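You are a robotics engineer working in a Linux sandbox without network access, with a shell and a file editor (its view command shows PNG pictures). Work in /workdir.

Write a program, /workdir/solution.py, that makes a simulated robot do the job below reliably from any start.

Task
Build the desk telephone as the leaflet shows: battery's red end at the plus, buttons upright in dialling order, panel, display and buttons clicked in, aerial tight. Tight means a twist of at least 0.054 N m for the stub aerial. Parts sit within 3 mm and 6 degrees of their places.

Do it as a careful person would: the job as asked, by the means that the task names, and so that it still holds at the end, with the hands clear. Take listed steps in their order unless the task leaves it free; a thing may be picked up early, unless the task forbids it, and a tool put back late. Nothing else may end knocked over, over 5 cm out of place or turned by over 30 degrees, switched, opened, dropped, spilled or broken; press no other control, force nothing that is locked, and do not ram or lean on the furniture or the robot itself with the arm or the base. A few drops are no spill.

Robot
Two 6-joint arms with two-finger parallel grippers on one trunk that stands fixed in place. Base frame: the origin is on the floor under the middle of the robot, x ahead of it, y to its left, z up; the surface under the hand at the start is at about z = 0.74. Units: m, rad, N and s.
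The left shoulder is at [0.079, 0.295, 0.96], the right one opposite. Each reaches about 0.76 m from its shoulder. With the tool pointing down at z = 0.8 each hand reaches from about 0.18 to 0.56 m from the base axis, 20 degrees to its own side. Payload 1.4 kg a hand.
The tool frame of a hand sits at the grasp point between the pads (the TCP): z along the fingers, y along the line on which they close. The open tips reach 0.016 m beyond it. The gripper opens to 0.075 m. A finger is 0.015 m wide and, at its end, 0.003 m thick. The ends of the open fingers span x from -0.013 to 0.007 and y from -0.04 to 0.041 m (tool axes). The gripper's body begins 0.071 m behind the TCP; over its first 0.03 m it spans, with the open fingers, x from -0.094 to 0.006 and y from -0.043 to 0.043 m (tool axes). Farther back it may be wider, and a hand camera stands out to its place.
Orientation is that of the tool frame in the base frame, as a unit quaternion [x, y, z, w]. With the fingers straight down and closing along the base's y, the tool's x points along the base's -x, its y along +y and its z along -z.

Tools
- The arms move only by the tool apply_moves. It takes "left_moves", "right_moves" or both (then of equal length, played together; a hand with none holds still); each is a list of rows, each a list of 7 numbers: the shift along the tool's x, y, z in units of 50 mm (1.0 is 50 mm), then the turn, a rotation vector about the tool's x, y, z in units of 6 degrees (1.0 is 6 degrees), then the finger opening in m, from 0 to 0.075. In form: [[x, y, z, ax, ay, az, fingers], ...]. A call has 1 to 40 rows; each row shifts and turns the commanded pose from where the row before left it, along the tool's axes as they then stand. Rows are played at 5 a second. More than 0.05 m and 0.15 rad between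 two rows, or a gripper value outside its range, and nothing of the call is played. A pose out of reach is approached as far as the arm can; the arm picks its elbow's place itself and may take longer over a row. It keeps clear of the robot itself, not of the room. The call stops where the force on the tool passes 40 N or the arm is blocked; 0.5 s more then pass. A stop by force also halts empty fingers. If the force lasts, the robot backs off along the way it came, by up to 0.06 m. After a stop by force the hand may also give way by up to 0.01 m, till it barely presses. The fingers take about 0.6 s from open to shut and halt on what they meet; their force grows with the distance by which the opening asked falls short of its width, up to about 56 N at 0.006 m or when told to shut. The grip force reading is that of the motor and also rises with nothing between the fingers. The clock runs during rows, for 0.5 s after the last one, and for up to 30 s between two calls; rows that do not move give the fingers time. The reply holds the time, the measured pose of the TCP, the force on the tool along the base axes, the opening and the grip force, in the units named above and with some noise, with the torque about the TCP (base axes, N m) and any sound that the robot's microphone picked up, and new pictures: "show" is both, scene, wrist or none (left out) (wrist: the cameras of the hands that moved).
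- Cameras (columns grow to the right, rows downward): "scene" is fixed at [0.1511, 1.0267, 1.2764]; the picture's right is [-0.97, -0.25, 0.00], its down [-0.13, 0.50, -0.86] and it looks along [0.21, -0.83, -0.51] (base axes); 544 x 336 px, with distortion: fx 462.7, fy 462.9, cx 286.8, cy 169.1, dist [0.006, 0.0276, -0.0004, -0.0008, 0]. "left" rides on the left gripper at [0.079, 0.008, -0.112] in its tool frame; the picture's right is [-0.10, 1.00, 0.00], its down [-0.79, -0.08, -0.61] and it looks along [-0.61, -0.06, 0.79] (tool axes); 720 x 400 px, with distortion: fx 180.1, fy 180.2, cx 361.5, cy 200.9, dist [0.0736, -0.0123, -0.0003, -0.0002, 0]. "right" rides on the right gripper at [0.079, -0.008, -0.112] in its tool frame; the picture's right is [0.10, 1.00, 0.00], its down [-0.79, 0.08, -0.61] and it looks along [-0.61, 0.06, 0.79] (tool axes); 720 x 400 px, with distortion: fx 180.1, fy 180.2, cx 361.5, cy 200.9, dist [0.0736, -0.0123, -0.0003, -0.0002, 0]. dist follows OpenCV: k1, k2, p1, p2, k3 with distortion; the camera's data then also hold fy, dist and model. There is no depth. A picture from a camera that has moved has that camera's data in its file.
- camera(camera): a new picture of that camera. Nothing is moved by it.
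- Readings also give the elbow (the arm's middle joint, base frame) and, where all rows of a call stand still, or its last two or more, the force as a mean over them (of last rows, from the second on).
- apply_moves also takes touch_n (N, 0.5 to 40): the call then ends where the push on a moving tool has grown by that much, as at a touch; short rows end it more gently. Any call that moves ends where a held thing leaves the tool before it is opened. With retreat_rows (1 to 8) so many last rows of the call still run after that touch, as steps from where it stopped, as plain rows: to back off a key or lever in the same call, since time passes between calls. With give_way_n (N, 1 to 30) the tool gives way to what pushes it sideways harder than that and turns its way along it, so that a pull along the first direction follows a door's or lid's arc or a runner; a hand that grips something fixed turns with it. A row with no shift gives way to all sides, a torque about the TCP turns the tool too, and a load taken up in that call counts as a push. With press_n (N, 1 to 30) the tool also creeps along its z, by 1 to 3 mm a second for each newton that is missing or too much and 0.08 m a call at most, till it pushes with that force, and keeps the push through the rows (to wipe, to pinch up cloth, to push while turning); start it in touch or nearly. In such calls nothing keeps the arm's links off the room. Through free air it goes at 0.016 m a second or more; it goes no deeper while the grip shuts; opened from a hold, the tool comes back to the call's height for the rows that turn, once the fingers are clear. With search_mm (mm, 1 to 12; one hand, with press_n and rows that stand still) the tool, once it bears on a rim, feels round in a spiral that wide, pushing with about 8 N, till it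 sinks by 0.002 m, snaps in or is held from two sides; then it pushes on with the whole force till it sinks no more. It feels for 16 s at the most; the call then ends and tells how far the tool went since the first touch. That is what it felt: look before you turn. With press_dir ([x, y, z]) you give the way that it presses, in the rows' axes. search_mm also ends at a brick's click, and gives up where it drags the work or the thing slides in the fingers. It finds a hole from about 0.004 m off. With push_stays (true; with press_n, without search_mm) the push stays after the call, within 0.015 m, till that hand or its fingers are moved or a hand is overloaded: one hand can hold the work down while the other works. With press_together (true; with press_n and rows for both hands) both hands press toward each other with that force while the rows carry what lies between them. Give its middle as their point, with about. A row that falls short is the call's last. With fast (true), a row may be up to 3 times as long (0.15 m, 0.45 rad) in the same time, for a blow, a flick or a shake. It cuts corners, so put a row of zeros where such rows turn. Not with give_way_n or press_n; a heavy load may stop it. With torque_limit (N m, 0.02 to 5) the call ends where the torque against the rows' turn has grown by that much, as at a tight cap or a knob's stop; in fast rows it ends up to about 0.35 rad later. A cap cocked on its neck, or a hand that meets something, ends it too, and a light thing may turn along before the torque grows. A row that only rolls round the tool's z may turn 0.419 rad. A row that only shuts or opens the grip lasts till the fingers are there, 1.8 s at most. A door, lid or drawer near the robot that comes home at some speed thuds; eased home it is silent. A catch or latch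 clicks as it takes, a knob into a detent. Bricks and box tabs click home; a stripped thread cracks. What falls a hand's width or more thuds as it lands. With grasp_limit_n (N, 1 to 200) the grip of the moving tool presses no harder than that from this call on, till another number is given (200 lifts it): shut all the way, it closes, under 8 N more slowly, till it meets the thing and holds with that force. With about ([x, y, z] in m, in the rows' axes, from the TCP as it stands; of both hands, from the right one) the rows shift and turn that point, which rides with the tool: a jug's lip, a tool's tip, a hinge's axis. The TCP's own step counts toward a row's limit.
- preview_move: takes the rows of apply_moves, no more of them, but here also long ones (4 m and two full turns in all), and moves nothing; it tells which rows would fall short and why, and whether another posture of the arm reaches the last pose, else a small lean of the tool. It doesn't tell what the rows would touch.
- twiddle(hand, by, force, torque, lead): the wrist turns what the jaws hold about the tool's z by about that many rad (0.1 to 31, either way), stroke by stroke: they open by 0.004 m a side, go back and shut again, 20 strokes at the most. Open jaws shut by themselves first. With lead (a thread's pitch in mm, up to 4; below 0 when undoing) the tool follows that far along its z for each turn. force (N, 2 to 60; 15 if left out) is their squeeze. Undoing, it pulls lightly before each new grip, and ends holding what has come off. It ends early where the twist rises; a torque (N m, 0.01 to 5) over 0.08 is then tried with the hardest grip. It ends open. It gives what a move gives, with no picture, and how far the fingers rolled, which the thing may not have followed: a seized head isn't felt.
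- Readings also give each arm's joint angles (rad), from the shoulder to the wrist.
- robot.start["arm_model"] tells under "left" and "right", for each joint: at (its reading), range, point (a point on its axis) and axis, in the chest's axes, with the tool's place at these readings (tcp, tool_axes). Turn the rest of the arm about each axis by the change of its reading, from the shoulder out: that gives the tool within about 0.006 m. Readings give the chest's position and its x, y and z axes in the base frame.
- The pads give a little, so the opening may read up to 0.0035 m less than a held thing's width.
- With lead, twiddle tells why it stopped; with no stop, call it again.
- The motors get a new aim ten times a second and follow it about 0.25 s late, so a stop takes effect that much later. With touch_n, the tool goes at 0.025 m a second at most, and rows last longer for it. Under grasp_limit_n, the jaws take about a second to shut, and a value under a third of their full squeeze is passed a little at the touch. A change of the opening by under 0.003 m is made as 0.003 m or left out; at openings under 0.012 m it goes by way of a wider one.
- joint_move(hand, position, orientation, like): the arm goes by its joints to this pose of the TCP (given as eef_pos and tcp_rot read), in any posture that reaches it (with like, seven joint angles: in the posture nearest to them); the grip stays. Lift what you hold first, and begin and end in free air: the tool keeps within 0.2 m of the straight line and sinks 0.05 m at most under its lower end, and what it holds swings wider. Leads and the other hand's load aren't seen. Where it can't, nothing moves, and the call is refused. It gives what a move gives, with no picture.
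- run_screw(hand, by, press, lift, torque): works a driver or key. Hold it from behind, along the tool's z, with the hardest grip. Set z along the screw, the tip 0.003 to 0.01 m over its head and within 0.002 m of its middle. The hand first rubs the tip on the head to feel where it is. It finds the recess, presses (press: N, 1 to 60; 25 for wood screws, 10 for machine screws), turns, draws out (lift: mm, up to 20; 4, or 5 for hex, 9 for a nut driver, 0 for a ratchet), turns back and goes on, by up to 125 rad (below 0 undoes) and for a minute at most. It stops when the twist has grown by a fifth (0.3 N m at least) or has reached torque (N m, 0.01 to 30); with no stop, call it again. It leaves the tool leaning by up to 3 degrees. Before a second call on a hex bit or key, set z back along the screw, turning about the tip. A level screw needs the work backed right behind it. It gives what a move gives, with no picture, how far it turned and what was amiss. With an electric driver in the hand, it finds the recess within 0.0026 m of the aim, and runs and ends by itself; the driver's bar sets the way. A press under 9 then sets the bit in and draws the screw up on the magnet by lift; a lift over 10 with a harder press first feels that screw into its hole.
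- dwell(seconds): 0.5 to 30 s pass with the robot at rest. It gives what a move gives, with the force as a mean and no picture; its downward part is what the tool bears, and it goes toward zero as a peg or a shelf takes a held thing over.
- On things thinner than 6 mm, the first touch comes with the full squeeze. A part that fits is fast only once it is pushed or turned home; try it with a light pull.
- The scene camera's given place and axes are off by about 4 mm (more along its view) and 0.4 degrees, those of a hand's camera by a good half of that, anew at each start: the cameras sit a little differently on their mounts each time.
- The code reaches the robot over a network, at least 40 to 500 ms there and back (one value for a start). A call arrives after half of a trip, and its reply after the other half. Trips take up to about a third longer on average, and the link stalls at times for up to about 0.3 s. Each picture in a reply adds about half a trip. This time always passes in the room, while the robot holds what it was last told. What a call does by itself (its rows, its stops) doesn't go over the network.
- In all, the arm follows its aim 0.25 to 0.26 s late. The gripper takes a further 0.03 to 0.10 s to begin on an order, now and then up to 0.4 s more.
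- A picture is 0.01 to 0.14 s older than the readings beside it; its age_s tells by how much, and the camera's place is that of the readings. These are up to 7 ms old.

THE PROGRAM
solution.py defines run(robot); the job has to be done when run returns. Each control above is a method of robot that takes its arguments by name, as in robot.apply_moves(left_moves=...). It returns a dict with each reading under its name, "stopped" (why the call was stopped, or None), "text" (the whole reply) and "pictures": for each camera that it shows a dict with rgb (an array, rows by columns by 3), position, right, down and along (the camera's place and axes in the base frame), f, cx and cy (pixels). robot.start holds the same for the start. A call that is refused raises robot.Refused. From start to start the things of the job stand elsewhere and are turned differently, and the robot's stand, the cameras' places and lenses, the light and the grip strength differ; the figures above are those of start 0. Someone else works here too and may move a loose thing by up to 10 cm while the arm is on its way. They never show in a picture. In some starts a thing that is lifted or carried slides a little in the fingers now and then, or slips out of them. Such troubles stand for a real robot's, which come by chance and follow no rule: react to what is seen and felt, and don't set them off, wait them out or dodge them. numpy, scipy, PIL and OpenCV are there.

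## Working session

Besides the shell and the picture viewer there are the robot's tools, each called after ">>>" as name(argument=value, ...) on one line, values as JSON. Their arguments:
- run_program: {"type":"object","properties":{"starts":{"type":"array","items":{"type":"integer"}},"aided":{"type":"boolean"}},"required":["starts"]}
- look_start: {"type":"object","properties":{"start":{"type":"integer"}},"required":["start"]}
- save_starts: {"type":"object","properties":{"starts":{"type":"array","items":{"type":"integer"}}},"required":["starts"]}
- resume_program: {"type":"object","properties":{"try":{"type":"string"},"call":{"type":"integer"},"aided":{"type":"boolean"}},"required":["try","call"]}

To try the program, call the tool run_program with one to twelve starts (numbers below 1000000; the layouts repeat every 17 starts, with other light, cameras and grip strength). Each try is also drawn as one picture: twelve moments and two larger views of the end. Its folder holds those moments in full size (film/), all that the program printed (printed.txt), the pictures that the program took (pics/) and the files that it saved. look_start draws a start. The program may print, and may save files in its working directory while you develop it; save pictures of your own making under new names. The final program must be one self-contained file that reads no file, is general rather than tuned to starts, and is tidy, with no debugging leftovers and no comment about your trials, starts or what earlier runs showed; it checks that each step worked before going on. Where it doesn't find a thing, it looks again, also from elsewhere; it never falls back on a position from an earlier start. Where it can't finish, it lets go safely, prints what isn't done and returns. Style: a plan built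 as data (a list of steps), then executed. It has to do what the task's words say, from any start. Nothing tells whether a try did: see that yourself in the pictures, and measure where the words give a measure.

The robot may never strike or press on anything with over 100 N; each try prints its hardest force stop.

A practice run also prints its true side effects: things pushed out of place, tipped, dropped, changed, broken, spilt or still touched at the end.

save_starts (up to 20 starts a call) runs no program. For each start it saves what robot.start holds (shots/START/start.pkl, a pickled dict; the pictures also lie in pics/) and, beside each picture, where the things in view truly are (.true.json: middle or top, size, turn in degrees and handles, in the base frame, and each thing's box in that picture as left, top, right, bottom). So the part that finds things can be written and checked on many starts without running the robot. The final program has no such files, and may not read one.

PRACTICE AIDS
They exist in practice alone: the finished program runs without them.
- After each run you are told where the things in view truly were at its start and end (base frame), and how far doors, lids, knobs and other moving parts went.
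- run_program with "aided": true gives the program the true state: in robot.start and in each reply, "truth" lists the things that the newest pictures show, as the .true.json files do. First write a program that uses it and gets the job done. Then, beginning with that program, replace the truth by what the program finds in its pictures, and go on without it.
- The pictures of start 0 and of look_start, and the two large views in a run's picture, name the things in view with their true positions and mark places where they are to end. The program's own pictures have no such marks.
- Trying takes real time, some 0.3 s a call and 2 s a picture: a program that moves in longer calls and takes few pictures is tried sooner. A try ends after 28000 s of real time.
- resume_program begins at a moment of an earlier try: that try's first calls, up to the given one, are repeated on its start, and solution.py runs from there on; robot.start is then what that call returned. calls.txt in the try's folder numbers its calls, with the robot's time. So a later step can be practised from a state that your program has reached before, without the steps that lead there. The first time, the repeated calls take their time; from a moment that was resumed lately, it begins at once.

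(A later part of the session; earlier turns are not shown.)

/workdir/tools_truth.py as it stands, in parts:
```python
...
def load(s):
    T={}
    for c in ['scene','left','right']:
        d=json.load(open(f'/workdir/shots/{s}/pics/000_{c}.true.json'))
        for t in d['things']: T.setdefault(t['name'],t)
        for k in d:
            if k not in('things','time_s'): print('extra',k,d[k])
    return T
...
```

```bash
cd /workdir; cat src/j_world.py src/l_route.py
```

```text
# ---------------------------------------------------------------- what is where

BORNE_OUT = 0.38  # the share of a thing's edges that a picture shows at the least where the thing truly is


def blueness(view):
    return view.blue * 300


def laid_flat(shape, T):
    """T set down on the mat, on the side that is nearest to being the lowest."""
    axis = np.argmax(abs(T[2, :3]))
    upward = T[:3, axis] * np.sign(T[2, axis])
    if shape is AERIAL.shape and axis < 2:
        upward = unit(UP - T[2, 2] * T[:3, 2]) - np.tan(2.5 * DEG) * T[:3, 2]
    turn = rotation(unit(np.cross(upward, UP)) * angle_between(upward, UP) * DEG) @ T[:3, :3]
    middle = apply(T, shape.middle)
    return pose(np.r_[(middle - turn @ shape.middle)[:2], MAT_TOP - (shape.hull @ turn[2]).min()], turn)


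class World:
    """The mat, the parts and the arms, all in a frame that is tied to the mat."""

    def __init__(self, robot):
        self.robot, self.sounds = robot, []
        self.arms = {side: Arm(robot, side, self.sounds) for side in ("left", "right")}
        self.parts = all_parts()
        self.phone = self.parts["base"]
        self.mat = Body(MAT, shift(0.48, 0.03, MAT_TOP))
        self.fixtures = []
        self.daring = 0  # by how many steps the margins for grips are cut

    def find_mat(self, arm, picture, read):
        """Finds the mat in a hand's picture from high above."""
        view = View(picture)
        view.blocked = gripper_mask(view, read, arm.width)
        self.mat.T = shift(*-overlap(view, self.mat, spread([120, 120, 1], 0.1))[:2]) @ self.mat.T
        for _ in range(2):
            self.mat.T = shift(*(view.T - self.locate(arm, picture, read, False).T)[:2, 3]) @ self.mat.T

    def find_fingers(self, arm, views):
        """Learns how the hand's camera sits on the gripper, from pictures of the open fingers."""
        fingers = Body(gripper(round(OPEN / MM)), np.eye(4), spread(3, 0.25))
        adjust([view.from_hand(arm.mount) for view in views], [fingers], (6, 4, 3, 2, 1.5, 1))
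        arm.mount = inverse(fingers.T) @ arm.mount
        arm.calibration.move_tool(fingers.T)

    def lying(self, but=()):
        """The parts that are known to lie on the table."""
        held = [arm.held for arm in self.arms.values()]
        return [part for part in self.parts.values()
                if part.T is not None and not part.fitted and part not in held and part not in but]

    def other(self, arm):
        return self.arms["left" if arm.side == "right" else "right"]

    def join(self, part):
        """Lets a part that is home count as one with the phone."""
        part.T, part.fitted = self.phone.T @ part.seat, True
        self.phone.shape = self.phone.shape.joined(part.shape, part.seat)
        if part.kind is PANEL:
            self.phone.kind = CASED

    def missing(self):
        return [part for part in self.parts.values() if part.T is None]

    def relief(self, arm, but=()):
        """What stands in an arm's way while the other one is at rest, and wherever a lost part may be."""
        columns = [apply(RESTS[self.other(arm).side], hand_points(75)[1] * 1.3) + UP] if arm else []
        for part in self.missing():
            if part.last_seen is not None:
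                outline = circle(*part.last_seen[:2], 0.11 + part.shape.radius)
                columns.append(np.c_[outline, np.full(len(outline), MAT_TOP + max(0.02, part.shape.high[2]))])
        return Relief(self.mat, self.lying(but) + self.fixtures, columns)

    def locate(self, arm, picture, read, learn=True):
        """Works out from the mat and the parts where a hand's picture was taken, and lets the arm learn from that."""
        view = View(picture)
        view.source = arm, picture, read
        tool, doubt = arm.calibration.truth(read)
        expected = view.T = tool @ arm.mount
        A = lever(tool, view.T)
        view.blocked = gripper_mask(view, tool, arm.width)
        view.blockers = self.lying() + ([Body(arm.held.shape, tool @ arm.hold)] if arm.held else [])
        view.doubt = 4 * A @ doubt @ A.T + spread(2, 0.3)
        if np.trace(doubt[3:, 3:]) > (0.5 * DEG) ** 2:
            view.T = nudge(view.T, overlap(view, self.mat, view.doubt / 2))
        adjust([view], [self.mat], (4, 3, 2), blueness, {view: expected})
        adjust([view], [self.mat], (2, 1.5, 1, 1), believed={view: expected})
        view.mat_tone = self.mat_tone(view)
        phone = self.sight_parts(view, expected)
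        fitted = view.T
        if learn:
            information = np.linalg.inv(view.sure) - np.linalg.inv(view.doubt)
            unbiased = nudge(view.T, np.linalg.solve(information + np.linalg.inv(spread(100, 20)),
                                                     np.linalg.solve(view.doubt, gap(view.T, expected))))
            arm.calibration.learn(read, unbiased @ inverse(arm.mount), A.T @ information @ A)
            view.T = arm.calibration.truth(read)[0] @ arm.mount
        if phone:
            self.phone.T, self.phone.leeway = view.T @ inverse(fitted) @ phone.T, phone.sure
        view.doubt = None
        return view

    def locate_anew(self, views):
        """Locates earlier pictures once more, from the beginning and with the parts that are now known."""
        for arm in self.arms.values():
            arm.calibration = Calibration(arm.chain)
        return [self.locate(*view.source) for view in views]

    def mat_tone(self, view):
        """The colour that the mat has in a picture."""
        points = apply(self.mat.T, grid(np.arange(-0.16, 0.17, 0.01), np.arange(-0.42, 0.43, 0.01), [0]))
        points = points[view.shows(points)]
        points = points[np.argsort(np.linalg.norm(points - view.T[:3, 3], axis=1))[:1200]][None]
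        if not points.size:
            raise Trouble("the mat is not in sight")
        blue = view.sample(points, view.blue)[0]
        return np.median(view.sample(points, view.tones)[0, blue >= 0.6 * np.percentile(blue, 90)], axis=0)

    def sight_parts(self, view, expected):
        """Fits a picture to the mat and the parts nearby at once, and notes in `view.support` how well it bears out
        those that it shows. Returns the phone as seen, or None if that doesn't show."""
        marks = {part: Body(part.shape, part.T, part.leeway) for part in self.lying()
                 if np.linalg.norm(part.middle - view.T[:3, 3]) < 0.27 + part.shape.radius}
        trial, phone = copy.copy(view), marks.get(self.phone)
        trial.blockers = [marks.get(body, body) for body in view.blockers]
        if phone:
            planar = np.diag([1.0, 1, 0, 0, 0, 1])
            phone.T = laid_flat(phone.shape, phone.T)
            phone.doubt = planar @ phone.doubt @ planar + spread(0.3, [0.15, 0.15, 0.1])
        believed = {trial: expected, **{body: body.T for body in marks.values()}}
        shifts = grid(np.arange(-3, 4), np.arange(-8, 9), [0], [0], [0], [0]) * MM
        scores = -(shifts @ np.linalg.inv(view.sure + spread(1.5, 5)) * shifts).sum(1)
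        scores += sum(agreement([trial], body, shifts, 8)[0] for body in marks.values() if body is not phone)
        trial.T = nudge(trial.T, -shifts[scores.argmax()])
        if phone:
            change, gain, amount = snap([trial], phone, 7)
            A = lever(view.T, phone.T)
            likely = change @ np.linalg.solve(phone.doubt + A @ view.sure @ A.T, change) < 12
            if amount > 60 and gain > 0.03 and (likely or gain * amount > 25):
                phone.T = nudge(phone.T, change)
                phone.doubt = phone.doubt + spread([5, 5, 0], [0, 0, 3]) * (not likely)
        supports, amounts = adjust([trial], [*marks.values(), self.mat], (2, 2, 1.5, 1, 1), believed=believed)
        view.support = {part: support for part, support, amount in zip(marks, supports, amounts)
                        if amount > (60 if part is self.phone else 16)}
        note('      seen mat %.2f' % supports[-1], (shifts[scores.argmax()][:2] / MM), 'cam', mmdeg(gap(trial.T, expected)), ' '.join('%s:%d' % (p.name.split()[-1][:4], 100 * v) for p, v in view.support.items()), phone and mmdeg(gap(phone.T, believed[phone]))[[0, 1, 5]])  #D
        view.T, view.sure = trial.T, trial.sure
        return phone if view.support.get(self.phone, 0) > BORNE_OUT else None

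    def look(self, arm, learn=True):
        """Takes and locates a picture, reads the buttons in it and notes which parts it does not bear out."""
        arm.command([], 1, show="wrist")
        view = self.locate(arm, arm.reply["pictures"][arm.side], arm.read, learn)
        for part, support in view.support.items():
            part.misses = 0 if support > BORNE_OUT else part.misses + 1
            if part.kind is BUTTON and support > BORNE_OUT and part.margins[1] < 3 * CERTAIN:
                read_button(view, part)
        return view

    def on_phone(self, part):
        return (part is not self.phone and self.phone.T is not None and covered([self.phone], part.middle[None])[0]
                and apply(part.T, part.shape.hull)[:, 2].min() > MAT_TOP + 0.003)

    def resting(self, part):
        """The ways in which a part may rest about where it is believed: on the phone, on the mat, aslant on the mat's
        edge or beside it. Also returns by how much (mm) their heights are in doubt."""
        if self.on_phone(part):
            return [part.T], 1.5
        shape, T = part.shape, shift(z=part.raised) @ laid_flat(part.shape, part.T)
        middle = apply(T, shape.middle) - self.mat.T[:3, 3]
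        beyond = abs(middle[:2]) - MAT.high[:2]
        outward = np.eye(3)[beyond.argmax()] * np.sign(middle)
        reaches = (apply(T, shape.hull) - self.mat.T[:3, 3]) @ outward - MAT.high[beyond.argmax()]
        if beyond.max() < -0.008 or reaches.max() < 0.003:
            return [T], 0.4
        edge = self.mat.T[:3, 3] + middle * [1, 1, 0] - outward * beyond.max()
        slant = np.cross(UP, outward) * np.arcsin(min(0.5, MAT_THICKNESS / reaches.max()))
        aslant = pose(edge, rotation(slant)) @ shift(*-edge) @ T
        aslant = shift(*(apply(T, shape.middle) - apply(aslant, shape.middle))[:2]) @ aslant
        ways = (T, beyond.max() < 0.004), (aslant, reaches.min() < 0), (shift(z=-MAT_THICKNESS) @ T, reaches.min() > -0.004)
        return [way for way, possible in ways if possible], 2.0

    def refit(self, part, views, reach=6, as_before=False):
        """Fits a lying part to the pictures, near where it is believed and, if `as_before`, resting as it did.
        Returns how well they bear it out."""
        ways, give = ([part.T], 0.4) if as_before else self.resting(part)
        radius, fits = part.shape.radius / MM, []
        for part.T in ways:
            part.T = nudge(part.T, snap(views, part, reach + 3 * (give > 1.5))[0])
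            A = lever(pose(part.middle), part.T)
            part.doubt = A @ spread([4, 4, give], [60 * give / radius, 60 * give / radius, 200 / radius]) @ A.T
            fits.append((adjust(views, [part], (2, 2, 1.5, 1, 1))[0][0], part.T))
        (support, part.T), part.doubt = max(fits, key=lambda fit: fit[0]), None
        part.trust(1)
        return support

    def fit_held(self, arm, view, doubt=None):
        """Fits the held part to a picture, given how it may lie off about the pinch. Returns the hold and its support."""
        own = view.from_hand(arm.mount)
        own.blockers = [Body(gripper(round(arm.width / MM)), np.eye(4))]
        pinch = lever(shift(z=TIP / 2), arm.hold)
        body = Body(arm.held.shape, arm.hold, None if doubt is None else pinch @ doubt @ pinch.T)
        support = adjust([own], [body], (1,) if doubt is None else (3, 2, 1.5, 1, 1))[0][0]
        return body.T, support

    def watch_held(self, arm, view):
        """Keeps the known hold unless the picture shows that the part has slid or pivoted between the jaws."""
        before = self.fit_held(arm, view)[1]
        downward = np.r_[arm.T[2, :3] * [1, 0, 1], 0, 0, 0] * 2 * MM
        hold, after = self.fit_held(arm, view, spread([0.5, 0.3, 0.5], [0.4, 2, 0.4]) + np.outer(downward, downward))
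        note('      held %.2f -> %.2f' % (before, after), mmdeg(gap(hold, arm.hold)))  #D
        if after < 0.75 * arm.clearness:
            known, own = arm.hold, view.from_hand(arm.mount)
            own.blockers = [Body(gripper(round(arm.width / MM)), np.eye(4))]
            slides, options = grid(range(-10, 11), [0], range(-6, 13), [0], [0], [0]) * MM, []
            for pitch in range(-30, 31, 5):
                body = Body(arm.held.shape, shift(z=TIP / 2) @ spin("y", pitch) @ shift(z=-TIP / 2) @ known)
                scores, amount = agreement([own], body, slides, 12)
                options.append((scores.max() / amount, nudge(body.T, slides[scores.argmax()])))
            for _, arm.hold in sorted(options, key=lambda option: -option[0])[:3]:
                other, support = self.fit_held(arm, view, spread([1.5, 0.3, 1.5], [0.4, 3, 0.4]))
                hold, after = (other, support) if support > after + 0.1 else (hold, after)
            arm.hold = known
            note('      wide %.2f' % after, mmdeg(gap(hold, arm.hold)))  #D
        if after > before + 0.1:
            arm.hold = hold
        if max(before, after) < min(0.3, 0.5 * arm.clearness):
            raise Trouble(f"the {arm.held.name} is no longer seen in the fingers")

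    def travel(self, arm, goal):
        """Takes the hand, with what it holds, over everything else to a pose in free air."""
        relief, start, routes = self.relief(arm), arm.T, []
        outward = unit((start[:3, 3] + goal[:3, 3] - 2 * arm.chain.points[0]) * [1, 1, 0])
        load = apply(arm.hold, arm.held.shape.points[::4]) if arm.held else None
        lowest = min(start[2, 3], goal[2, 3])
        for inward, rise in sorted(itertools.product((0, 0.03, 0.08), (0, 0.015, 0.03, 0.05, 0.08, 0.12, 0.17)), key=sum):
            corners = np.array([start, *(shift(*-inward * outward[:2], max(0, lowest + rise - T[2, 3])) @ T
                                         for T in (start, goal)), goal])
            q, room = arm.calibration.postures(corners)
            if room[1:].min() < -0.1 or inward and corners[1:3, 0, 3].min() < 0.24:
                continue
            legs = [np.linspace(a, b, 2 + int(abs(b - a).max() / 0.04)) for a, b in zip(q, q[1:])]
            tools = arm.calibration.model(legs[1], False)
            free = relief.clearance(arm, tools, legs[1], max(arm.opening, arm.width), False).min()
            if arm.held:
                free = min(free, relief.over("coarse", tools, load).min())
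            routes.append((max(free, -0.2), legs))
            if free > 0.012:
                break
        if not routes:
            raise Trouble(f"the {arm.side} arm can't get there")
        aims = []
        for leg in max(routes, key=lambda route: route[0])[1]:
            if abs(leg[-1] - leg[0]).max() > 0.003:
                aims += spaced(arm.chain.forward(leg)) + [arm.chain.forward(leg[-1])]
        arm.command(aims + [arm.calibration.reading(goal)])


def spaced(poses):
    """Some of a close sequence of poses, the last among them, about a row apart."""
    lengths = np.cumsum([0] + [max(np.linalg.norm(step[:3]) / 0.04, np.linalg.norm(step[3:]) / 0.12)
                               for step in map(gap, poses[1:], poses)])
    marks = np.linspace(0, lengths[-1], 2 + int(lengths[-1]))[1:]
    index = np.clip(np.searchsorted(lengths, marks), 1, len(poses) - 1)
    return [nudge(poses[k], gap(poses[k], poses[k - 1]) * (mark - lengths[k]) / (lengths[k] - lengths[k - 1]))
            for mark, k in zip(marks, index)]


# ---------------------------------------------------------------- choosing grips, and places to grip anew

HOVER = 0.03
Hop = collections.namedtuple("Hop", "cost arm start grip end release")


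class Stuck(Trouble):
    """No grip will do for a part as things lie."""


def effort(world, arm, relief, kind, poses, spare, seated=False):
    """For each pose of a part and each of its grips, what it costs the arm to hold it so (inf where it can't).

    The fingers are taken to stand `spare` (m) wider than the part.
    """
    tools = poses[:, None] @ kind.tools
    lean = np.degrees(np.arccos(np.clip(-tools[..., 2, 2], -1, 1)))
    steepest = 60 if kind is AERIAL and not seated else 46 if not seated else 2 if kind is AERIAL else 32
    steepest, costs = steepest + 4 * world.daring * (steepest > 2), np.full(lean.shape, np.inf)
    for width in np.unique(kind.widths):
        index = np.nonzero((lean < steepest) & (abs(tools[..., 2, 1]) < 0.4) & (kind.widths == width))
        q, room = arm.calibration.postures(tools[index])
        room += 0.04 * world.daring
        index, q, room = tuple(i[room > 0.02] for i in index), q[room > 0.02], room[room > 0.02]
        if len(q):
            room = np.minimum(room, arm.calibration.postures(shift(z=HOVER) @ tools[index])[1] + 0.04 * world.daring)
            free = relief.clearance(arm, tools[index], q, min(OPEN, width + spare)) + 0.0015 * world.daring
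            cost = ((1.0 if seated else 0.4) * (lean[index] / 40) ** 2 + 8 * np.maximum(0, 0.25 - room) ** 2
                    + 0.3 * np.maximum(0, 1 - free / 0.004) + kind.costs[index[1]])
            costs[index] = np.where((room > 0.0) & (free > (-0.001 if seated else 0.0005)), cost, np.inf)
    return costs


def free_places(world, relief, part):
    """Poses on the mat where the part can be set down: as it lies now, or on a side that is nearer to upright."""
    shape = part.shape
    now = laid_flat(shape, part.T)
    sides = [laid_flat(shape, T) for T in (np.eye(4), spin("x", 90), spin("x", -90))]
    sides = [now] * int(now[2, 2] < 0.5) + sides[:3 if now[2, 2] < -0.5 else 1]
    step, turn = (0.025, 20) if part.kind in (BUTTON, AERIAL, SPEAKER) else (0.015, 15)
    spots = grid(np.arange(-0.15, 0.1, step), np.arange(-0.405, 0.41, step)) + world.mat.T[:2, 3]
    turns = np.array([spin("z", yaw) for yaw in range(0, 360, turn)])
    poses = (np.array([shift(x, y, MAT_TOP) for x, y in spots])[:, None] @ turns).reshape(-1, 4, 4)
    places = []
    for side in sides:
        side = shift(*-apply(side, shape.middle)[:2]) @ side
        outline = apply(side, grid(*(np.linspace(a, b, 2 + int((b - a) / 0.02)) for a, b in zip(shape.low, shape.high))))
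        outline = np.unique(np.round(outline * [1, 1, 0], 4), axis=0)
        borne = outline * (0.4 if part.kind in (BOARD, DISPLAY) else 1.0)
        corners = borne @ poses[:, :3, :3].transpose(0, 2, 1) + poses[:, None, :3, 3] - world.mat.T[:3, 3]
        on_mat = (abs(corners[..., :2]) < MAT.high[:2] + (0.006 if part is world.phone else -0.008)).all((1, 2))
        places.append(poses[on_mat & (relief.over("coarse", poses, outline) > -MM)] @ shift(z=-MAT_TOP) @ side)
    return np.concatenate(places)


def toppling(kind, costs):
    """Setting-down costs, given that a part may be let go leaning a little. Also returns the grips to pose by."""
    options = costs[:, kind.neighbours] + kind.tilts / 40
    return options.min(2), kind.neighbours[np.arange(costs.shape[1]), options.argmin(2)]


def first_hop(world, part, goal, seated=True):
    """The first of the fewest and easiest carries that bring a part to a goal.

    `start` and `end` are the part's poses before and after the carry. `release` is None if that ends at
    the goal, else the grip whose tool pose is used to set the part down.
    """
    kind, arms = part.kind, list(world.arms.values())
    reliefs = [world.relief(arm, but=[part]) for arm in arms]
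    starts, goals = part.T @ kind.twins, goal @ kind.twins

    def table(poses, spare, seated=False):
        return np.array([effort(world, arm, relief, kind, poses, spare, seated) for arm, relief in zip(arms, reliefs)])

    picking, ending = table(starts, 0.012), table(goals, 0.007, seated)
    holding, ends, releases = ending.min(1), goals[ending.argmin(1)], np.full(ending.shape[::2], -1)
    if (picking.min(1) + holding).min() > 1.8:
        places = free_places(world, world.relief(None, but=[part]), part)
        spots = places[:, :2, 3]
        detour = np.linalg.norm(spots - part.T[:2, 3], axis=1) + np.linalg.norm(spots - goal[:2, 3], axis=1)
        crowded = reliefs[0].maps["links"][reliefs[0].cells(places[:, :3, 3])] > MAT_TOP + MM
        taking = table(places, 0.012)
        setting, posed = map(np.array, zip(*(toppling(kind, costs) for costs in taking)))
        for _ in range(3):
            onward = (taking + holding[:, None]).min((0, 2))
            if len(kind.twins) > 2:
                spot = np.unique(spots.round(3), axis=0, return_inverse=True)[1]
                onward = minimum(onward, spot, spot)
            total = setting + (onward + 1.0 + detour + 0.15 * crowded)[:, None]
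            best, better = total.argmin(1), total.min(1) < holding
            holding = np.minimum(holding, total.min(1))
            ends[better] = places[best[better]]
            releases[better] = np.take_along_axis(posed, best[:, None], 1)[:, 0][better]
    total = picking + holding[:, None]
    a, twin, grip = np.unravel_index(total.argmin(), total.shape)
    if not np.isfinite(total.min()):
        raise Stuck(f"no way is open to move the {part.name}")
    return Hop(total.min(), arms[a], starts[twin], grip, ends[a, grip], releases[a, grip] if releases[a, grip] >= 0 else None)


def bench_place(world):
    """The place for the base where the hands get at all the seats most easily, or None if it is best left alone."""
    phone, arms = world.phone, list(world.arms.values())
    bare = Relief(world.mat, [])
    places = np.concatenate([[phone.T], free_places(world, world.relief(None, but=[phone]), phone)])
    costs = np.zeros(len(places))
    for name in ("aerial", "speaker", "battery", "board", "panel", "display", "handset",
                 "button 1", "button call", "button *", "button #"):
        part, open_ = world.parts[name], np.isfinite(costs)
        weight = 3 if part.kind is BUTTON else 1
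        seats = places[open_] @ part.seat
        twins = part.kind.twins[::max(1, len(part.kind.twins) // 8)]
        costs[open_] += weight * np.min([effort(world, arm, bare, part.kind, seats @ twin, 0.007, True).min(1)
                                         for arm in arms for twin in twins], axis=0)
    note('bench', len(places), 'now %.2f' % costs[0], 'best', np.sort(costs)[:3])  #D
    costs[1:] += 0.7 + np.linalg.norm(places[1:, :2, 3] - phone.T[:2, 3], axis=1)
    order = np.argsort(costs)
    firsts = np.unique([round(yaw_of(T)) for T in places[order]], return_index=True)[1]
    best, board = (np.inf, 0), world.parts["board"]
    for k in order[np.sort(firsts)][:10]:
        if costs[k] >= best[0]:
            break
        try:
            cost = costs[k] + (first_hop(world, phone, places[k], False).cost if k else 0)
            phone.T = places[k]
            best = min(best, (cost + first_hop(world, board, phone.T @ board.seat).cost, k))
            note('   choice', k, places[k][:2, 3], round(yaw_of(places[k])), round(costs[k], 2), round(cost, 2), best)  #D
        except Stuck:
            continue
        finally:
            phone.T = places[0]
    k = best[1] if np.isfinite(best[0]) else order[0]
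    return places[k] if k else None
```

```bash
cd /workdir; cat src/m_look.py src/k_find.py; cat dev/x_aer.py dev/tw_lib.py
```

```text
# ---------------------------------------------------------------- looking round, and looking for what has gone astray

# For the right hand, and mirrored for the left: from the mat's middle ahead and sideways (m), height, yaw, pitch
SURVEY = [(-0.06, -0.26, 0.89, 0, -10), (0.0, -0.34, 0.86, -60, 0), (0.03, -0.30, 0.85, 10, 20),
          (-0.03, -0.29, 0.85, 85, -10), (-0.09, -0.16, 0.85, -60, -15), (0.02, -0.12, 0.85, 25, 10),
          (-0.06, -0.06, 0.86, 75, -5)]
OUTLOOKS = np.array([spin("z", yaw) @ spin("y", 180 - pitch) for yaw in range(0, 360, 30) for pitch in (0, 25, 45)])
LARGE_TO_SMALL = BASE, CASED, PANEL, HANDSET, BOARD, DISPLAY, BATTERY, SPEAKER, AERIAL, BUTTON


def clear_way(world, arm):
    """Sends the other arm to its rest."""
    other = world.other(arm)
    if np.linalg.norm(other.T[:3, 3] - RESTS[other.side][:3, 3]) > 0.04:
        world.travel(other, RESTS[other.side])


def viewpoint(world, arm, ahead, sideways, height, yaw, pitch):
    """The tool's pose for a look at the mat, drawn toward the shoulder as far as the reach demands."""
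    wanted = flat_pose(*(world.mat.T[:2, 3] + [ahead, sideways]), height, yaw) @ spin("y", 180 - pitch)
    homeward = np.r_[0.33, arm.chain.points[0, 1], height] - wanted[:3, 3]
    poses = np.array([shift(*share * homeward) @ wanted for share in np.linspace(0, 1, 21)])
    q, room = arm.calibration.postures(poses)
    free = world.relief(arm).clearance(arm, poses, q, OPEN, False)
    return poses[np.argmax((room > 0.1) & (free > 0.02))]


def look_round(world, arm):
    """Pictures of an arm's half of the mat from several viewpoints, with the fingers open."""
    clear_way(world, arm)
    arm.opening, mirror, views = OPEN, -1 if arm.side == "left" else 1, []
    for ahead, sideways, height, yaw, pitch in SURVEY:
        world.travel(arm, viewpoint(world, arm, ahead, sideways * mirror, height, yaw * mirror, pitch))
        views.append(world.look(arm))
    return views


def sharpness(arm, relief, cameras, points, normals):
    """How many pixels a millimetre of each spot's surface takes up for each pose of a hand's camera (0 if hidden)."""
    sights = cameras[:, None, :3, 3] - points
    local = -sights @ cameras[:, :3, :3]
    depth = np.maximum(local[..., 2], 0.01)
    inside = (abs(local[..., 0]) < 1.45 * depth) & (abs(local[..., 1]) < 0.85 * depth)
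    sharp = inside * np.maximum((unit(sights) * normals).sum(-1) - 0.2, 0) / 0.8 * 0.18 / depth
    index = np.nonzero(sharp > 0.3)
    hidden = gripper(round(OPEN / MM)).hides(arm.mount[:3, 3], apply(arm.mount, local[index]), 0.008)
    for way in (0.004, 0.012, 0.02, 0.03, 0.045) if relief else ():
        passed = (points + 0.004 * normals)[index[1]] + way * unit(sights[index])
        hidden |= passed[:, 2] - 0.003 * (1 - normals[index[1], 2]) < relief.maps["fine"][relief.cells(passed)]
    sharp[index] *= ~hidden
    return sharp * (sharp > 0.3)


def look_at(world, points, normals=UP, weights=1.0, before=(), enough=1.0):
    """A picture that shows spots well, the first of them for sure, and not from where those `before` were taken.

    Sharper than `enough` pixels a millimetre they need not be. Returns None if no hand can take one.
    """
    normals, choices = np.broadcast_to(normals, points.shape), []
    steps = np.arange(-4, 5) * 0.03
    eyes = grid(steps, steps, MAT_TOP + np.array([0.06, 0.08, 0.11, 0.145, 0.18, 0.23])) + points[0] * [1, 1, 0]
    novelty = np.prod([np.ones(len(eyes))] + [ramp(np.linalg.norm(eyes - view.T[:3, 3], axis=1), 0.01, 0.07)
                                               for view in before], axis=0)
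    for arm in world.arms.values():
        relief = world.relief(arm)
        cameras = np.tile(OUTLOOKS @ arm.mount, (len(eyes), 1, 1, 1))
        cameras[..., :3, 3] = eyes[:, None]
        cameras = cameras.reshape(-1, 4, 4)
        sharp = np.minimum(sharpness(arm, relief if normals[0, 2] < 0.5 else None, cameras, points, normals), enough)
        scores = (sharp ** 2 * weights).sum(1) * (sharp[:, 0] > 0.55 * min(1.0, enough)) * novelty.repeat(len(OUTLOOKS))
        tools = cameras[scores > 0] @ inverse(arm.mount)
        near = arm.chain.solve(tools)[1] > -0.1
        tools, scores = tools[near], scores[scores > 0][near]
        scores *= 1 - 0.3 * np.linalg.norm(tools[:, :3, 3] - arm.T[:3, 3], axis=1) - 0.1 * (1 + tools[:, 2, 2])
        for index in np.array_split(np.argsort(-scores), len(scores) // 600 + 1) if len(scores) else ():
            q, room = arm.calibration.postures(tools[index])
            fit = index[(room > 0.08) & (relief.clearance(arm, tools[index], q, OPEN, False) > 0.012)]
            if len(fit):
                choices.append((scores[fit[0]], arm, tools[fit[0]]))
                break
    if not choices:
        return None
    _, arm, tool = max(choices, key=lambda choice: choice[0])
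    clear_way(world, arm)
    arm.opening = OPEN
    world.travel(arm, tool)
    return world.look(arm)


def find_missing(world, finder):
    for kind in LARGE_TO_SMALL:
        parts = [part for part in world.missing() if part.kind is kind]
        if parts:
            finder.find(parts)


def search(world, views, middle=None, span=1.0):
    """Looks for the missing parts in some pictures, and in further ones of the likeliest places."""
    for closer in range(4):
        finder = Finder(world, views, middle, span)
        find_missing(world, finder)
        if not world.missing() or closer == 3:
            return
        for place, *_ in finder.candidates(world.missing()[0].kind, 1 + closer)[-2:]:
            view = look_at(world, np.r_[place, MAT_TOP + 0.01][None], before=views)
            views = views + [view] * bool(view)


def seek(world):
    """Finds the parts that have gone astray: round where they last were, and else all over the table."""
    for part in world.missing():
        if part.T is None and part.last_seen is not None:
            print(f"Looking for the {part.name}.")
            spots = np.r_[[(0, 0, 0)], grid(*[(-0.09, -0.03, 0.03, 0.09)] * 2, [0])] + [*part.last_seen[:2], MAT_TOP]
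            views, weights = [], np.ones(len(spots))
            for _ in range(3):
                view = look_at(world, spots, weights=weights, before=views, enough=0.8)
                if view:
                    views.append(view)
                    weights *= np.where(view.shows(spots) & ~view.hidden(spots), 0.4, 1)
            if views:
                search(world, views, part.last_seen, 0.13)
    if world.missing():
        search(world, [view for arm in world.arms.values() for view in look_round(world, arm)])
    if world.missing():
        raise Trouble("can't find the " + ", the ".join(part.name for part in world.missing()))


def account(world):
    """Makes sure of the parts that the latest pictures have not borne out."""
    for _ in range(6):
        for part in world.lying():
            if part.misses:
                near = part.middle
                view = look_at(world, near[None], enough=1.1 if part.shape.radius < 0.05 else 0.8)
                support = world.refit(part, [view]) * painted(part, [view]) ** 0.5 if view else 0.0
                note(' check', part.name, '%.2f' % support, (part.middle - near) / MM)  #D
                part.misses = 0
                if support < 0.45:
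                    part.lose(near)
        if not world.missing():
            return
        seek(world)


def study(world, name):
    """Reads the loose buttons till it is clear which one has that name and which way it lies, as far as they show."""
    views = collections.defaultdict(list)
    while True:
        name_buttons(world)
        doubtful = [part for part in world.lying() if part.kind is BUTTON and part.margins[1] < CERTAIN]
        if world.parts[name] not in doubtful:
            return
        faces = [(part, part.T @ flip) for part in doubtful for flip in FLIPS[:1 if part.margins[0] > CERTAIN else 3:2]]
        faces = [(part, T) for part, T in faces if T[2, 2] > -0.5]
        waiting = [(part, T) for part, T in faces if len(views[part, tuple(T[:3, 2].round())]) < 2]
        if not waiting:
            return
        part, top = max(waiting, key=lambda face: (face[0].name == name, face[0].margins[0]))
        tried, tops = views[part, tuple(top[:3, 2].round())], np.array([top] + [T for _, T in faces])
        view = look_at(world, tops[:, :3, 3] + 0.017 * tops[:, :3, 2], tops[:, :3, 2], np.r_[3, np.ones(len(faces))],
                       tried, 1.4)
        note(' study', part.name, np.round(part.margins), len(doubtful), 'seen' if view else 'no view')  #D
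        tried += [view] if view else [None, None]


def survey(world):
    """Finds the mat and every part on it, and learns how the arms and their cameras truly sit."""
    start = world.robot.start
    world.find_mat(world.arms["left"], start["pictures"]["left"], tool_reading(start, "left"))
    views = []
    for arm in world.arms.values():
        views += look_round(world, arm)
        world.find_fingers(arm, views[-len(SURVEY):])
    find_missing(world, Finder(world, views))
    for part in world.lying():
        part.trust(5)
    views = world.locate_anew(views)
    for part in world.parts.values():
        part.lose(None)
    search(world, views)
    seek(world)
    board = world.parts["board"]
    if abs(wrap(yaw_of(board.T) + 90)) > 90:
        board.T = board.T @ spin("z", 180)
    world.fixtures = [Body(rails_shape(), board.T)] if board.raised else []
    for view in views:
        view.blockers = world.lying()
        for part in view.blockers:
            if part.kind is BUTTON:
                read_button(view, part)


# ---------------------------------------------------------------- finding parts in pictures

class Overhead:
    """Pictures laid over each other on a level plane, as maps of tints and of edges in cells of 2 mm."""

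    cell = 2 * MM

    def __init__(self, views, low, high, height):
        self.low, self.size = low, np.array([fft.next_fast_len(int(n / 4)) * 4 for n in (high - low) / self.cell + 4])
        xs, ys = (low[k] + (np.arange(self.size[k] // 4) * 4 + 1.5) * self.cell for k in (0, 1))
        points = grid(xs, ys, [height]).reshape(len(xs), len(ys), 3)
        fine, coarse = tuple(self.size[::-1] * 2), tuple(self.size[::-1])
        total, weights = 0.0, 1e-3
        for view in views:
            pixels = cv2.resize(view.project(points).astype(np.float32), fine)
            clear = cv2.remap(1 - view.blocked, pixels, None, cv2.INTER_NEAREST)
            sight = view.T[:3, 3] - points
            weight = cv2.resize((0.04 * sight[..., 2] / np.linalg.norm(sight, axis=2) ** 3).astype(np.float32) ** 2, coarse)
            weight *= cv2.resize(cv2.erode(clear, np.ones((5, 5))), coarse, interpolation=cv2.INTER_NEAREST)
            tones = cv2.remap(view.tones, pixels, None, cv2.INTER_LINEAR)
            dx, dy = (cv2.Sobel(tones, -1, *order, scale=1 / 8) for order in ((0, 1), (1, 0)))
            xx, xy, yy = (cv2.transform(product, np.ones((1, 3))) for product in (dx * dx, dx * dy, dy * dy))
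            edges = np.dstack([xx - yy, 2 * xy]) / (xx + yy + 0.003)[..., None]
            edges, tones = (cv2.resize(image, coarse, interpolation=cv2.INTER_AREA) for image in (edges, tones))
            total, weights = total + np.dstack([view.tints(tones), edges]) * weight[..., None], weights + weight
        self.spectra = fft.rfft2(np.moveaxis(total / weights[..., None], 2, 0).astype(np.float32))

    def sweep(self, channel, points, weights):
        """For every cell, the weighted sum of a map at points round it."""
        kernel = np.zeros(self.size, np.float32)
        np.add.at(kernel, tuple(np.rint(-points[:, :2].T / self.cell).astype(int) % self.size[:, None]), weights)
        return self.spectra[channel] * fft.rfft2(kernel)

    def match(self, kind, side, height):
        """For every cell, how well a part lying on that side has its middle there, and the yaw at which it does."""
        centred = side @ shift(*-kind.shape.middle)
        corners = apply(centred, kind.shape.hull)[:, :2]
        corners = corners[ConvexHull(corners).vertices]
        outline, normals = [], []
        for a, b in zip(corners, np.roll(corners, -1, axis=0)):
            count = int(round(np.linalg.norm(b - a) / MM))
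            outline += [(*a + (b - a) * (k + 0.5) / count, 0) for k in range(count)]
            normals += [np.arctan2(*(b - a)[::-1]) + np.pi / 2] * count
        if kind in (BASE, PANEL):
            level = abs(kind.shape.points[:, 2] - height * MM) < MM
            outline = apply(centred, kind.shape.points[level])
            normals = np.arctan2(*kind.shape.tangents[level, 1::-1].T) + np.pi / 2
        steps = 1 if len(kind.twins) > 2 and side[2, 2] > 0.5 else int(np.pi * kind.shape.radius / 0.004) * 2
        best, yaws = np.zeros(self.size), np.zeros(self.size)
        for yaw in np.arange((steps + 1) // 2 if kind in (BUTTON, AERIAL, HANDSET, BOARD) else steps) * 360 / steps:
            turn, doubled = spin("z", yaw), 2 * (np.array(normals) + yaw * DEG)
            edges = sum(self.sweep(-2 + k, apply(turn, outline), wave(doubled) / len(outline))
                        for k, wave in enumerate((np.cos, np.sin)))
            tints = sum(self.sweep(tint, apply(turn @ centred, points), 1 / len(points) / len(kind.paint))
                        for points, tint in kind.paint)
            score = fft.irfft2(edges, self.size) * fft.irfft2(tints, self.size) ** 2
            yaws[score > best], best = yaw, np.maximum(score, best)
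        return best, yaws


def nearest(views, point, count):
    """The pictures that show a point from nearest."""
    views = [view for view in views if view.shows(point[None])[0]]
    return sorted(views, key=lambda view: np.linalg.norm(view.T[:3, 3] - point))[:count]


def painted(part, views):
    """How well the pictures show a part's tints."""
    shares = []
    for points, tint in part.kind.paint:
        points = apply(part.T, points)
        found = np.concatenate([[]] + [view.tints(view.sample(points[None], view.tones)[0])[view.shows(points), tint]
                                       for view in views])
        shares += [found.mean()] if len(found) else []
    return np.mean(shares) if shares else 0.0


def covered(bodies, points):
    """Which points lie within the outline of one of the bodies, seen from above."""
    inside = np.zeros(len(points), bool)
    for body in bodies:
        planes = ConvexHull(apply(body.T, body.shape.hull)[:, :2]).equations
        inside |= (points[:, :2] @ planes[:, :2].T + planes[:, 2]).max(1) < 0.005
    return inside


class Finder:
    """Searches a stretch of the table, as some pictures show it, for parts that are not yet accounted for."""

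    def __init__(self, world, views, middle=None, span=1.0):
        self.world, self.views = world, views
        centre = world.mat.T[:2, 3]
        middle = centre if middle is None else middle[:2]
        self.low = np.maximum(middle - span, centre - MAT.high[:2] - 0.04)
        self.high = np.minimum(middle + span, centre + MAT.high[:2] + 0.06)
        self.overhead = functools.lru_cache(None)(
            lambda height: Overhead(views, self.low - 0.05, self.high + 0.05, MAT_TOP + height * MM))

    def candidates(self, kind, count):
        """The places (x, y) that look most like a kind's middle, with the yaw for each of its sides."""
        scores, yaws = map(np.array, zip(*(self.overhead(height).match(kind, side, height) for side, height in kind.sides)))
        ahead = self.low[0] - 0.05 + np.arange(scores.shape[1]) * Overhead.cell - self.world.mat.T[0, 3]
        score = scores.max(0) * (1 - 0.5 * ramp(abs(ahead), 0.18, 0.2))[:, None]
        cells = np.argwhere((score > 0.06) & (score == cv2.dilate(score, np.ones((11, 11)))))
        places = self.low - 0.05 + cells * Overhead.cell
        free = ((places > self.low) & (places < self.high)).all(1) & ~covered(self.world.lying() + self.world.fixtures, places)
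        order = [k for k in np.argsort(-score[tuple(cells.T)]) if free[k]][:count]
        return [(places[k], yaws[:, cells[k, 0], cells[k, 1]], score[tuple(cells[k])]) for k in order]

    def examine(self, kind, place, yaws):
        """The best fit of a kind about a place, with its merit."""
        views, fits = nearest(self.views, np.r_[place, MAT_TOP + 0.01], 4), [(0.0, None)]
        for view in views:
            view.blockers = self.world.lying()
        for (side, _), yaw in zip(kind.sides, yaws):
            for turn in {BASE: (0, 90, 180, 270), BUTTON: (0, 90), PANEL: (0, 180), AERIAL: (0, 180)}.get(kind, (0,)):
                trial = Part("", kind)
                trial.T, trial.raised = flat_pose(*place, 0, yaw + turn) @ side @ shift(*-kind.shape.middle), side[2, 3]
                fits.append((self.world.refit(trial, views, 22 if kind is BASE else 5) * painted(trial, views), trial))
        return max(fits, key=lambda fit: fit[0])

    def find(self, parts):
        """Gives the parts, which are all of one kind, the best places that are convincing."""
        kind = parts[0].kind
        candidates = self.candidates(kind, len(parts) + 3 + len(parts) // 2)
        fits = [self.examine(kind, place, yaws) for place, yaws, _ in candidates]
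        note(parts[0].name, ' '.join('%.2f/%.2f' % (c[2], f[0]) for c, f in zip(candidates, fits)))  #D
        waiting = list(parts)
        fits = [(merit * likeness ** 0.3, trial) for (merit, trial), (*_, likeness) in zip(fits, candidates)]
        for merit, trial in sorted(fits, key=lambda fit: -fit[0]):
            if waiting and merit > 0.25 and not covered(self.world.lying(), trial.middle[None])[0]:
                part = waiting.pop(0)
                part.T, part.raised, part.leeway = trial.T, trial.raised, trial.leeway
PLAN[:] = [s for s in PLAN if s.title in ("find the parts","set the base in place","fit the panel","fit the display","fit button call","screw on the aerial")]
class Halt(BaseException): pass
def screw_on(world, arm):
    arm.ease(); note('HALT', arm.side, arm.reply[arm.side+'_joint angles']); print('halt at', world.robot.n, arm.side); raise Halt()
def main(robot, run0=run):
    try: run0(robot)
    except Halt: pass
import numpy as np, re
np.set_printoptions(precision=3,suppress=True,linewidth=200)
S='right'
def show(tag,r):
    ex=' | '.join(l for l in r['text'].split('\n') if not re.match(r'(t:|left|right|chest|truth|picture)',l))[:300]
    print(tag,'t',r['t'],'p',(np.array(r[S+'_eef_pos'])*1e3).round(1),'j7',r[S+'_joint angles'][-1],'w',r[S+'_width'],'g',r[S+'_grip_force'],'F',r[S+'_force'],'Tz',r[S+'_wrist_torque'][2],ex)
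    return r
def mv(robot,rows,**k): return robot.apply_moves(**{S+'_moves':rows},**k)
```

```bash
cd /workdir; ls runs | tail -20; ls runs/025*; cat runs/025*/printed.txt | tail -60; python - <<'E'
import json,glob
f=sorted(glob.glob('shots/0/pics/*.true.json'))[0]
d=json.load(open(f))
for t in (d if isinstance(d,list) else d.get('things',d)):
    if 'aerial' in str(t): print(t)
E
cat solution.py
```

```text
018_start27
018_start28
018_start29
018_start30
018_start31
018_start32
018_start33
019_start51
019_start54
019_start57
019_start59
020_start51
020_start54
020_start57
020_start59
021_start57
022_start57
023_start57
024_start57
025_start57
calls.txt
film
film.png
printed.txt
solution.py
grip 30/29 w 0.0126 lim 0.04 by 1.15 rolled 1.12 total 16.8 z 827.3 Tz 0.03  
grip 30/27 w 0.0126 lim 0.04 by 1.15 rolled 1.12 total 18.0 z 826.9 Tz 0.04  
grip 30/30 w 0.0126 lim 0.04 by 1.15 rolled 0.67 total 18.6 z 826.2 Tz -0.14  row 7 (right hand): the torque grew by 
grip 30/30 w 0.0126 lim 0.08 by 0.60 rolled 0.15 total 18.8 z 826.7 Tz -0.07  row 11 (right hand): the torque grew by
grip 30/26 w 0.0126 lim 0.06 by -0.30 rolled -0.28 total 18.5 z 827.0 Tz -0.12  
grip 30/30 w 0.0126 lim 0.08 by 0.50 rolled 0.43 total 18.9 z 828.0 Tz 0.00  row 25 (right hand): the torque grew by
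0.04:0.018/0.09 0.08:0.052/0.15 0.12:0.103/0.01stopped in row 2 (right hand): the held thing left the tool; the commanded pose is now the measured one 0.16:0.122/0.02stopped in row 1 (right hand): the held thing left the tool; the commanded pose is now the measured one 0.20:0.149/0.03 0.24:0.190/0.01 0.28:0.227/0.02 0.32:0.267/0.03 0.36:0.309/0.03 0.40:0.351/0.03 0.44:0.389/0.02 0.48:0.432/0.02 0.52:0.469/-0.01 0.56:0.508/0.02 0.60:0.545/0.03 0.64:0.590/0.02 0.68:0.626/0.00 0.72:0.666/0.04 0.76:0.706/0.04 0.80:0.746/0.05 0.84:0.786/0.05 0.88:0.827/0.04 0.92:0.866/0.02 0.96:0.910/0.05 1.00:0.946/0.02 1.04:0.990/0.04 1.08:1.023/0.06 1.12:1.064/0.07
open t 791.1 p [435.5   0.8 827.7] j7 -0.796 w 0.0399 g 0.0 F [-4.6, -4.4, -0.3] Tz -0.04 
import numpy as np, re
np.set_printoptions(precision=3,suppress=True,linewidth=200)
S='right'
def show(tag,r):
    ex=' | '.join(l for l in r['text'].split('\n') if not re.match(r'(t:|left|right|chest|truth|picture)',l))[:300]
    print(tag,'t',r['t'],'p',(np.array(r[S+'_eef_pos'])*1e3).round(1),'j7',r[S+'_joint angles'][-1],'w',r[S+'_width'],'g',r[S+'_grip_force'],'F',r[S+'_force'],'Tz',r[S+'_wrist_torque'][2],ex)
    return r
def mv(robot,rows,**k): return robot.apply_moves(**{S+'_moves':rows},**k)
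from scipy.spatial.transform import Rotation
def yaw(r):
    R=Rotation.from_quat(r[S+'_tcp_rot']).as_matrix(); return np.arctan2(R[1,0],R[0,0])
def roll(robot,a,w,rest=0,step=0.14,**k):
    n=int(np.ceil(abs(a)/step)); return mv(robot,[[0,0,0,0,0,a/n/np.radians(6),w]]*n+[[0]*6+[w]]*rest,**k)
def run(robot):
    r=robot.start; y0=yaw(r); total=0; out=[]
    def stroke(grip,lim,step=0.14,by=1.15,back=True):
        nonlocal total
        r=mv(robot,[[0]*6+[0]]*5,grasp_limit_n=grip); ya=yaw(r); g=r[S+'_grip_force']
        r=roll(robot,by,0,step=step,torque_limit=lim); total+=ya-yaw(r)
        out.append(' '.join(map(str,('grip %d/%.0f w %.4f lim %.2f by %.2f rolled %.2f total %.1f z %.1f Tz %.2f'%(grip,r[S+'_grip_force'],r[S+'_width'],lim,by,ya-yaw(r),total,r[S+'_eef_pos'][2]*1e3,r[S+'_wrist_torque'][2]),r.get('heard') or '',(r['stopped'] or '')[11:50]))))
        stop=r['stopped']
        q=mv(robot,[[0]*6+[0.026]]*3)
        if back: roll(robot,yaw(q)-y0,0.026)
        return stop
    for s in range(22):
        if stroke(30,0.045) and total>12: break
    del out[:-3]
    stroke(30,0.08,0.02,0.6,False); stroke(30,0.06,0.02,-0.3,False);  stroke(30,0.08,0.02,0.5)
    print('\n'.join(out))
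    r=mv(robot,[[0]*6+[0]]*5,grasp_limit_n=200); ya=yaw(r); L=[]
    for k in range(1,29):
        r=roll(robot,0.04,0,1); L.append('%.2f:%.3f/%.2f'%(.04*k,ya-yaw(r),r[S+'_wrist_torque'][2])+(r.get('heard') or '')+(r['stopped'] or ''))
    print(' '.join(L))
    show('open',mv(robot,[[0]*6+[0.04]]*4)); mv(robot,[[0,0,-.8,0,0,0,0.04]])
```

```bash
cd /workdir; python - <<'E'
import json,glob
for f in sorted(glob.glob('shots/0/pics/*.true.json')):
    d=json.load(open(f))
    print(f, type(d), (d.keys() if isinstance(d,dict) else len(d)))
    L=d if isinstance(d,list) else d.get('things') or list(d.values())[0]
    for t in L:
        if 'aerial' in str(t) or 'stub' in str(t): print(t)
E
cat tools_truth.py | head -30; cat runs/021_start57/printed.txt | tail -30; cat runs/024_start57/printed.txt | tail -40
```

```text
shots/0/pics/000_left.true.json <class 'dict'> dict_keys(['time_s', 'things'])
shots/0/pics/000_right.true.json <class 'dict'> dict_keys(['time_s', 'things'])
shots/0/pics/000_scene.true.json <class 'dict'> dict_keys(['time_s', 'things'])
import json,sys
def load(s):
    T={}
    for c in ['scene','left','right']:
        d=json.load(open(f'/workdir/shots/{s}/pics/000_{c}.true.json'))
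        for t in d['things']: T.setdefault(t['name'],t)
        for k in d:
            if k not in('things','time_s'): print('extra',k,d[k])
    return T
if __name__=='__main__':
    for s in range(17):
        T=load(s)
        print('---',s, json.load(open(f'/workdir/shots/{s}/pics/000_scene.json'))['position'])
        for n,t in T.items():
            ex={k:v for k,v in t.items() if k not in('name','centre','size','yaw','tilt','foot_top_z','box')}
            if s<3 or 'button' not in n: print(f"{n:22s}",t['centre'],t['size'],t['yaw'],t['tilt'],t['foot_top_z'],ex if ex else '')
start t 551.5 p [439.5  -3.9 831.1] j7 -1.845 w 0.0122 g 49.9 F [2.4, 1.8, 6.6] Tz 0.0 
tw2 t 578.5 p [434.6 -10.2 822.1] j7 -0.168 w 0.0128 g 12.3 F [1.7, 2.3, -0.3] Tz 0.05 fingers rolled: 1.1 | strokes: 4 | stopped: the arm has no room for the strokes
tw6 t 605.6 p [438.5   2.7 820.5] j7 2.047 w 0.0126 g 11.8 F [3.1, 3.5, 0.9] Tz -0.03 fingers rolled: 1.972 | strokes: 5 | stopped: the arm has no room for the strokes
tw6lead t 622.0 p [439.5   1.3 817.3] j7 2.051 w 0.013 g 6.9 F [4.9, 3.5, 0.5] Tz 0.07 fingers rolled: 0.035 | strokes: 2 | stopped: the arm has no room for the strokes
tw6lead t 637.9 p [442.1   3.  820.1] j7 2.051 w 0.0126 g 12.7 F [4.3, 2.7, 0.1] Tz 0.02 fingers rolled: 0.035 | strokes: 2 | stopped: the arm has no room for the strokes
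grip 15/17/17 lim 0.07 rolled 1.12 total 1.1 z 832.1 Tz 0.02 [-4.5, -2.8, 3.4]  
grip 15/10/10 lim 0.07 rolled 1.11 total 2.2 z 828.3 Tz -0.01 [-3.5, -4.3, 0.5]  
grip 15/9/9 lim 0.07 rolled 1.11 total 3.3 z 827.2 Tz 0.03 [-2.9, -4.0, -0.2]  
grip 15/10/9 lim 0.07 rolled 1.12 total 4.5 z 827.2 Tz 0.01 [-4.4, -4.9, -0.1]  
grip 15/10/10 lim 0.07 rolled 1.13 total 5.6 z 828.0 Tz 0.03 [-1.4, -1.9, 0.2]  
grip 15/14/15 lim 0.07 rolled 1.13 total 6.7 z 827.9 Tz 0.03 [-5.0, -5.3, 0.3]  
grip 15/11/10 lim 0.07 rolled 1.12 total 7.9 z 828.4 Tz 0.02 [-2.4, -2.3, 1.5]  
grip 15/13/13 lim 0.07 rolled 1.11 total 9.0 z 827.2 Tz 0.05 [-3.8, -3.5, -0.4]  
grip 15/10/11 lim 0.07 rolled 1.12 total 10.1 z 827.7 Tz 0.09 [3.5, 2.8, 2.4]  
grip 15/10/10 lim 0.07 rolled 1.13 total 11.2 z 827.2 Tz 0.03 [-5.1, -4.9, -0.1]  
grip 15/10/10 lim 0.07 rolled 1.11 total 12.3 z 826.9 Tz -0.03 [-4.1, -5.6, -1.7]  
grip 15/9/9 lim 0.07 rolled 1.11 total 13.4 z 828.4 Tz 0.03 [-3.7, -5.1, -0.6]  
grip 15/10/10 lim 0.07 rolled 1.11 total 14.6 z 827.8 Tz 0.01 [-3.5, -4.2, -2.6]  
grip 15/10/9 lim 0.07 rolled 1.12 total 15.7 z 827.2 Tz 0.02 [-3.5, -4.5, -1.8]  
grip 15/11/10 lim 0.07 rolled 1.12 total 16.8 z 827.1 Tz 0.01 [-4.5, -5.5, -1.2]  
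grip 15/9/9 lim 0.07 rolled 1.13 total 17.9 z 827.7 Tz 0.01 [-0.2, 0.1, -1.4]  
grip 15/10/10 lim 0.07 rolled 1.12 total 19.0 z 827.9 Tz 0.10 [-4.0, -4.8, 0.0]  
grip 15/9/10 lim 0.07 rolled 0.43 total 19.5 z 825.5 Tz -0.10 [4.7, 5.0, 1.4]  stopped in row 5 (right hand): the torque grew by the amount asked; the commanded pose is now the measured one
grip 15/10/11 lim 0.07 rolled 0.14 total 19.6 z 824.9 Tz -0.08 [3.0, 1.8, -1.5]  stopped in row 4 (right hand): the torque grew by the amount asked; the commanded pose is now the measured one
grip 15/9/10 lim 0.07 rolled 0.15 total 19.8 z 824.8 Tz -0.08 [1.7, 1.7, -1.1]  stopped in row 4 (right hand): the torque grew by the amount asked; the commanded pose is now the measured one
grip 15/15/0 lim 0.10 rolled 0.66 total 20.4 z 826.2 Tz -0.03 [2.3, 3.0, 0.7]  stopped in row 14 (right hand): the held thing left the tool; the commanded pose is now the measured one
grip 15/38/38 lim 0.15 rolled 1.12 total 21.5 z 827.4 Tz 0.01 [-4.3, -4.0, -0.6]  
grip 25/8/8 lim 0.10 rolled 1.12 total 22.7 z 827.4 Tz 0.03 [1.8, 2.2, 2.5]  
grip 25/0/1 lim 0.15 rolled 1.13 total 23.8 z 827.3 Tz 0.06 [-4.4, -3.7, 0.0]  
grip 25/18/17 lim 0.20 rolled 1.12 total 24.9 z 827.1 Tz 0.02 [-5.0, -3.9, -0.3]  
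grip 40/38/38 lim 0.20 rolled 1.12 total 26.0 z 827.8 Tz 0.01 [-3.7, -2.7, -0.5]  
grip 40/39/39 lim 0.30 rolled 1.13 total 27.2 z 825.4 Tz 0.07 [3.4, 4.2, 0.1]  
grip 200/39/39 lim 0.30 rolled 1.12 total 28.3 z 825.9 Tz 0.03 [2.9, 3.6, 1.3]  
grip 200/38/38 lim 0.50 rolled 1.12 total 29.4 z 827.6 Tz 0.02 [-4.5, -2.9, -0.1]  
grip 200/39/38 lim 1.00 rolled 1.13 total 30.5 z 827.9 Tz 0.05 [-4.7, -2.1, -0.3]  
grip 200/39/38 lim 0.07 rolled 1.13 total 31.7 z 827.9 Tz 0.08 [-4.7, -4.4, 0.7]  
open t 871.3 p [434.1   3.4 823.7] j7 -1.824 w 0.0399 g 0.1 F [-1.7, -0.5, -1.2] Tz -0.03 
```

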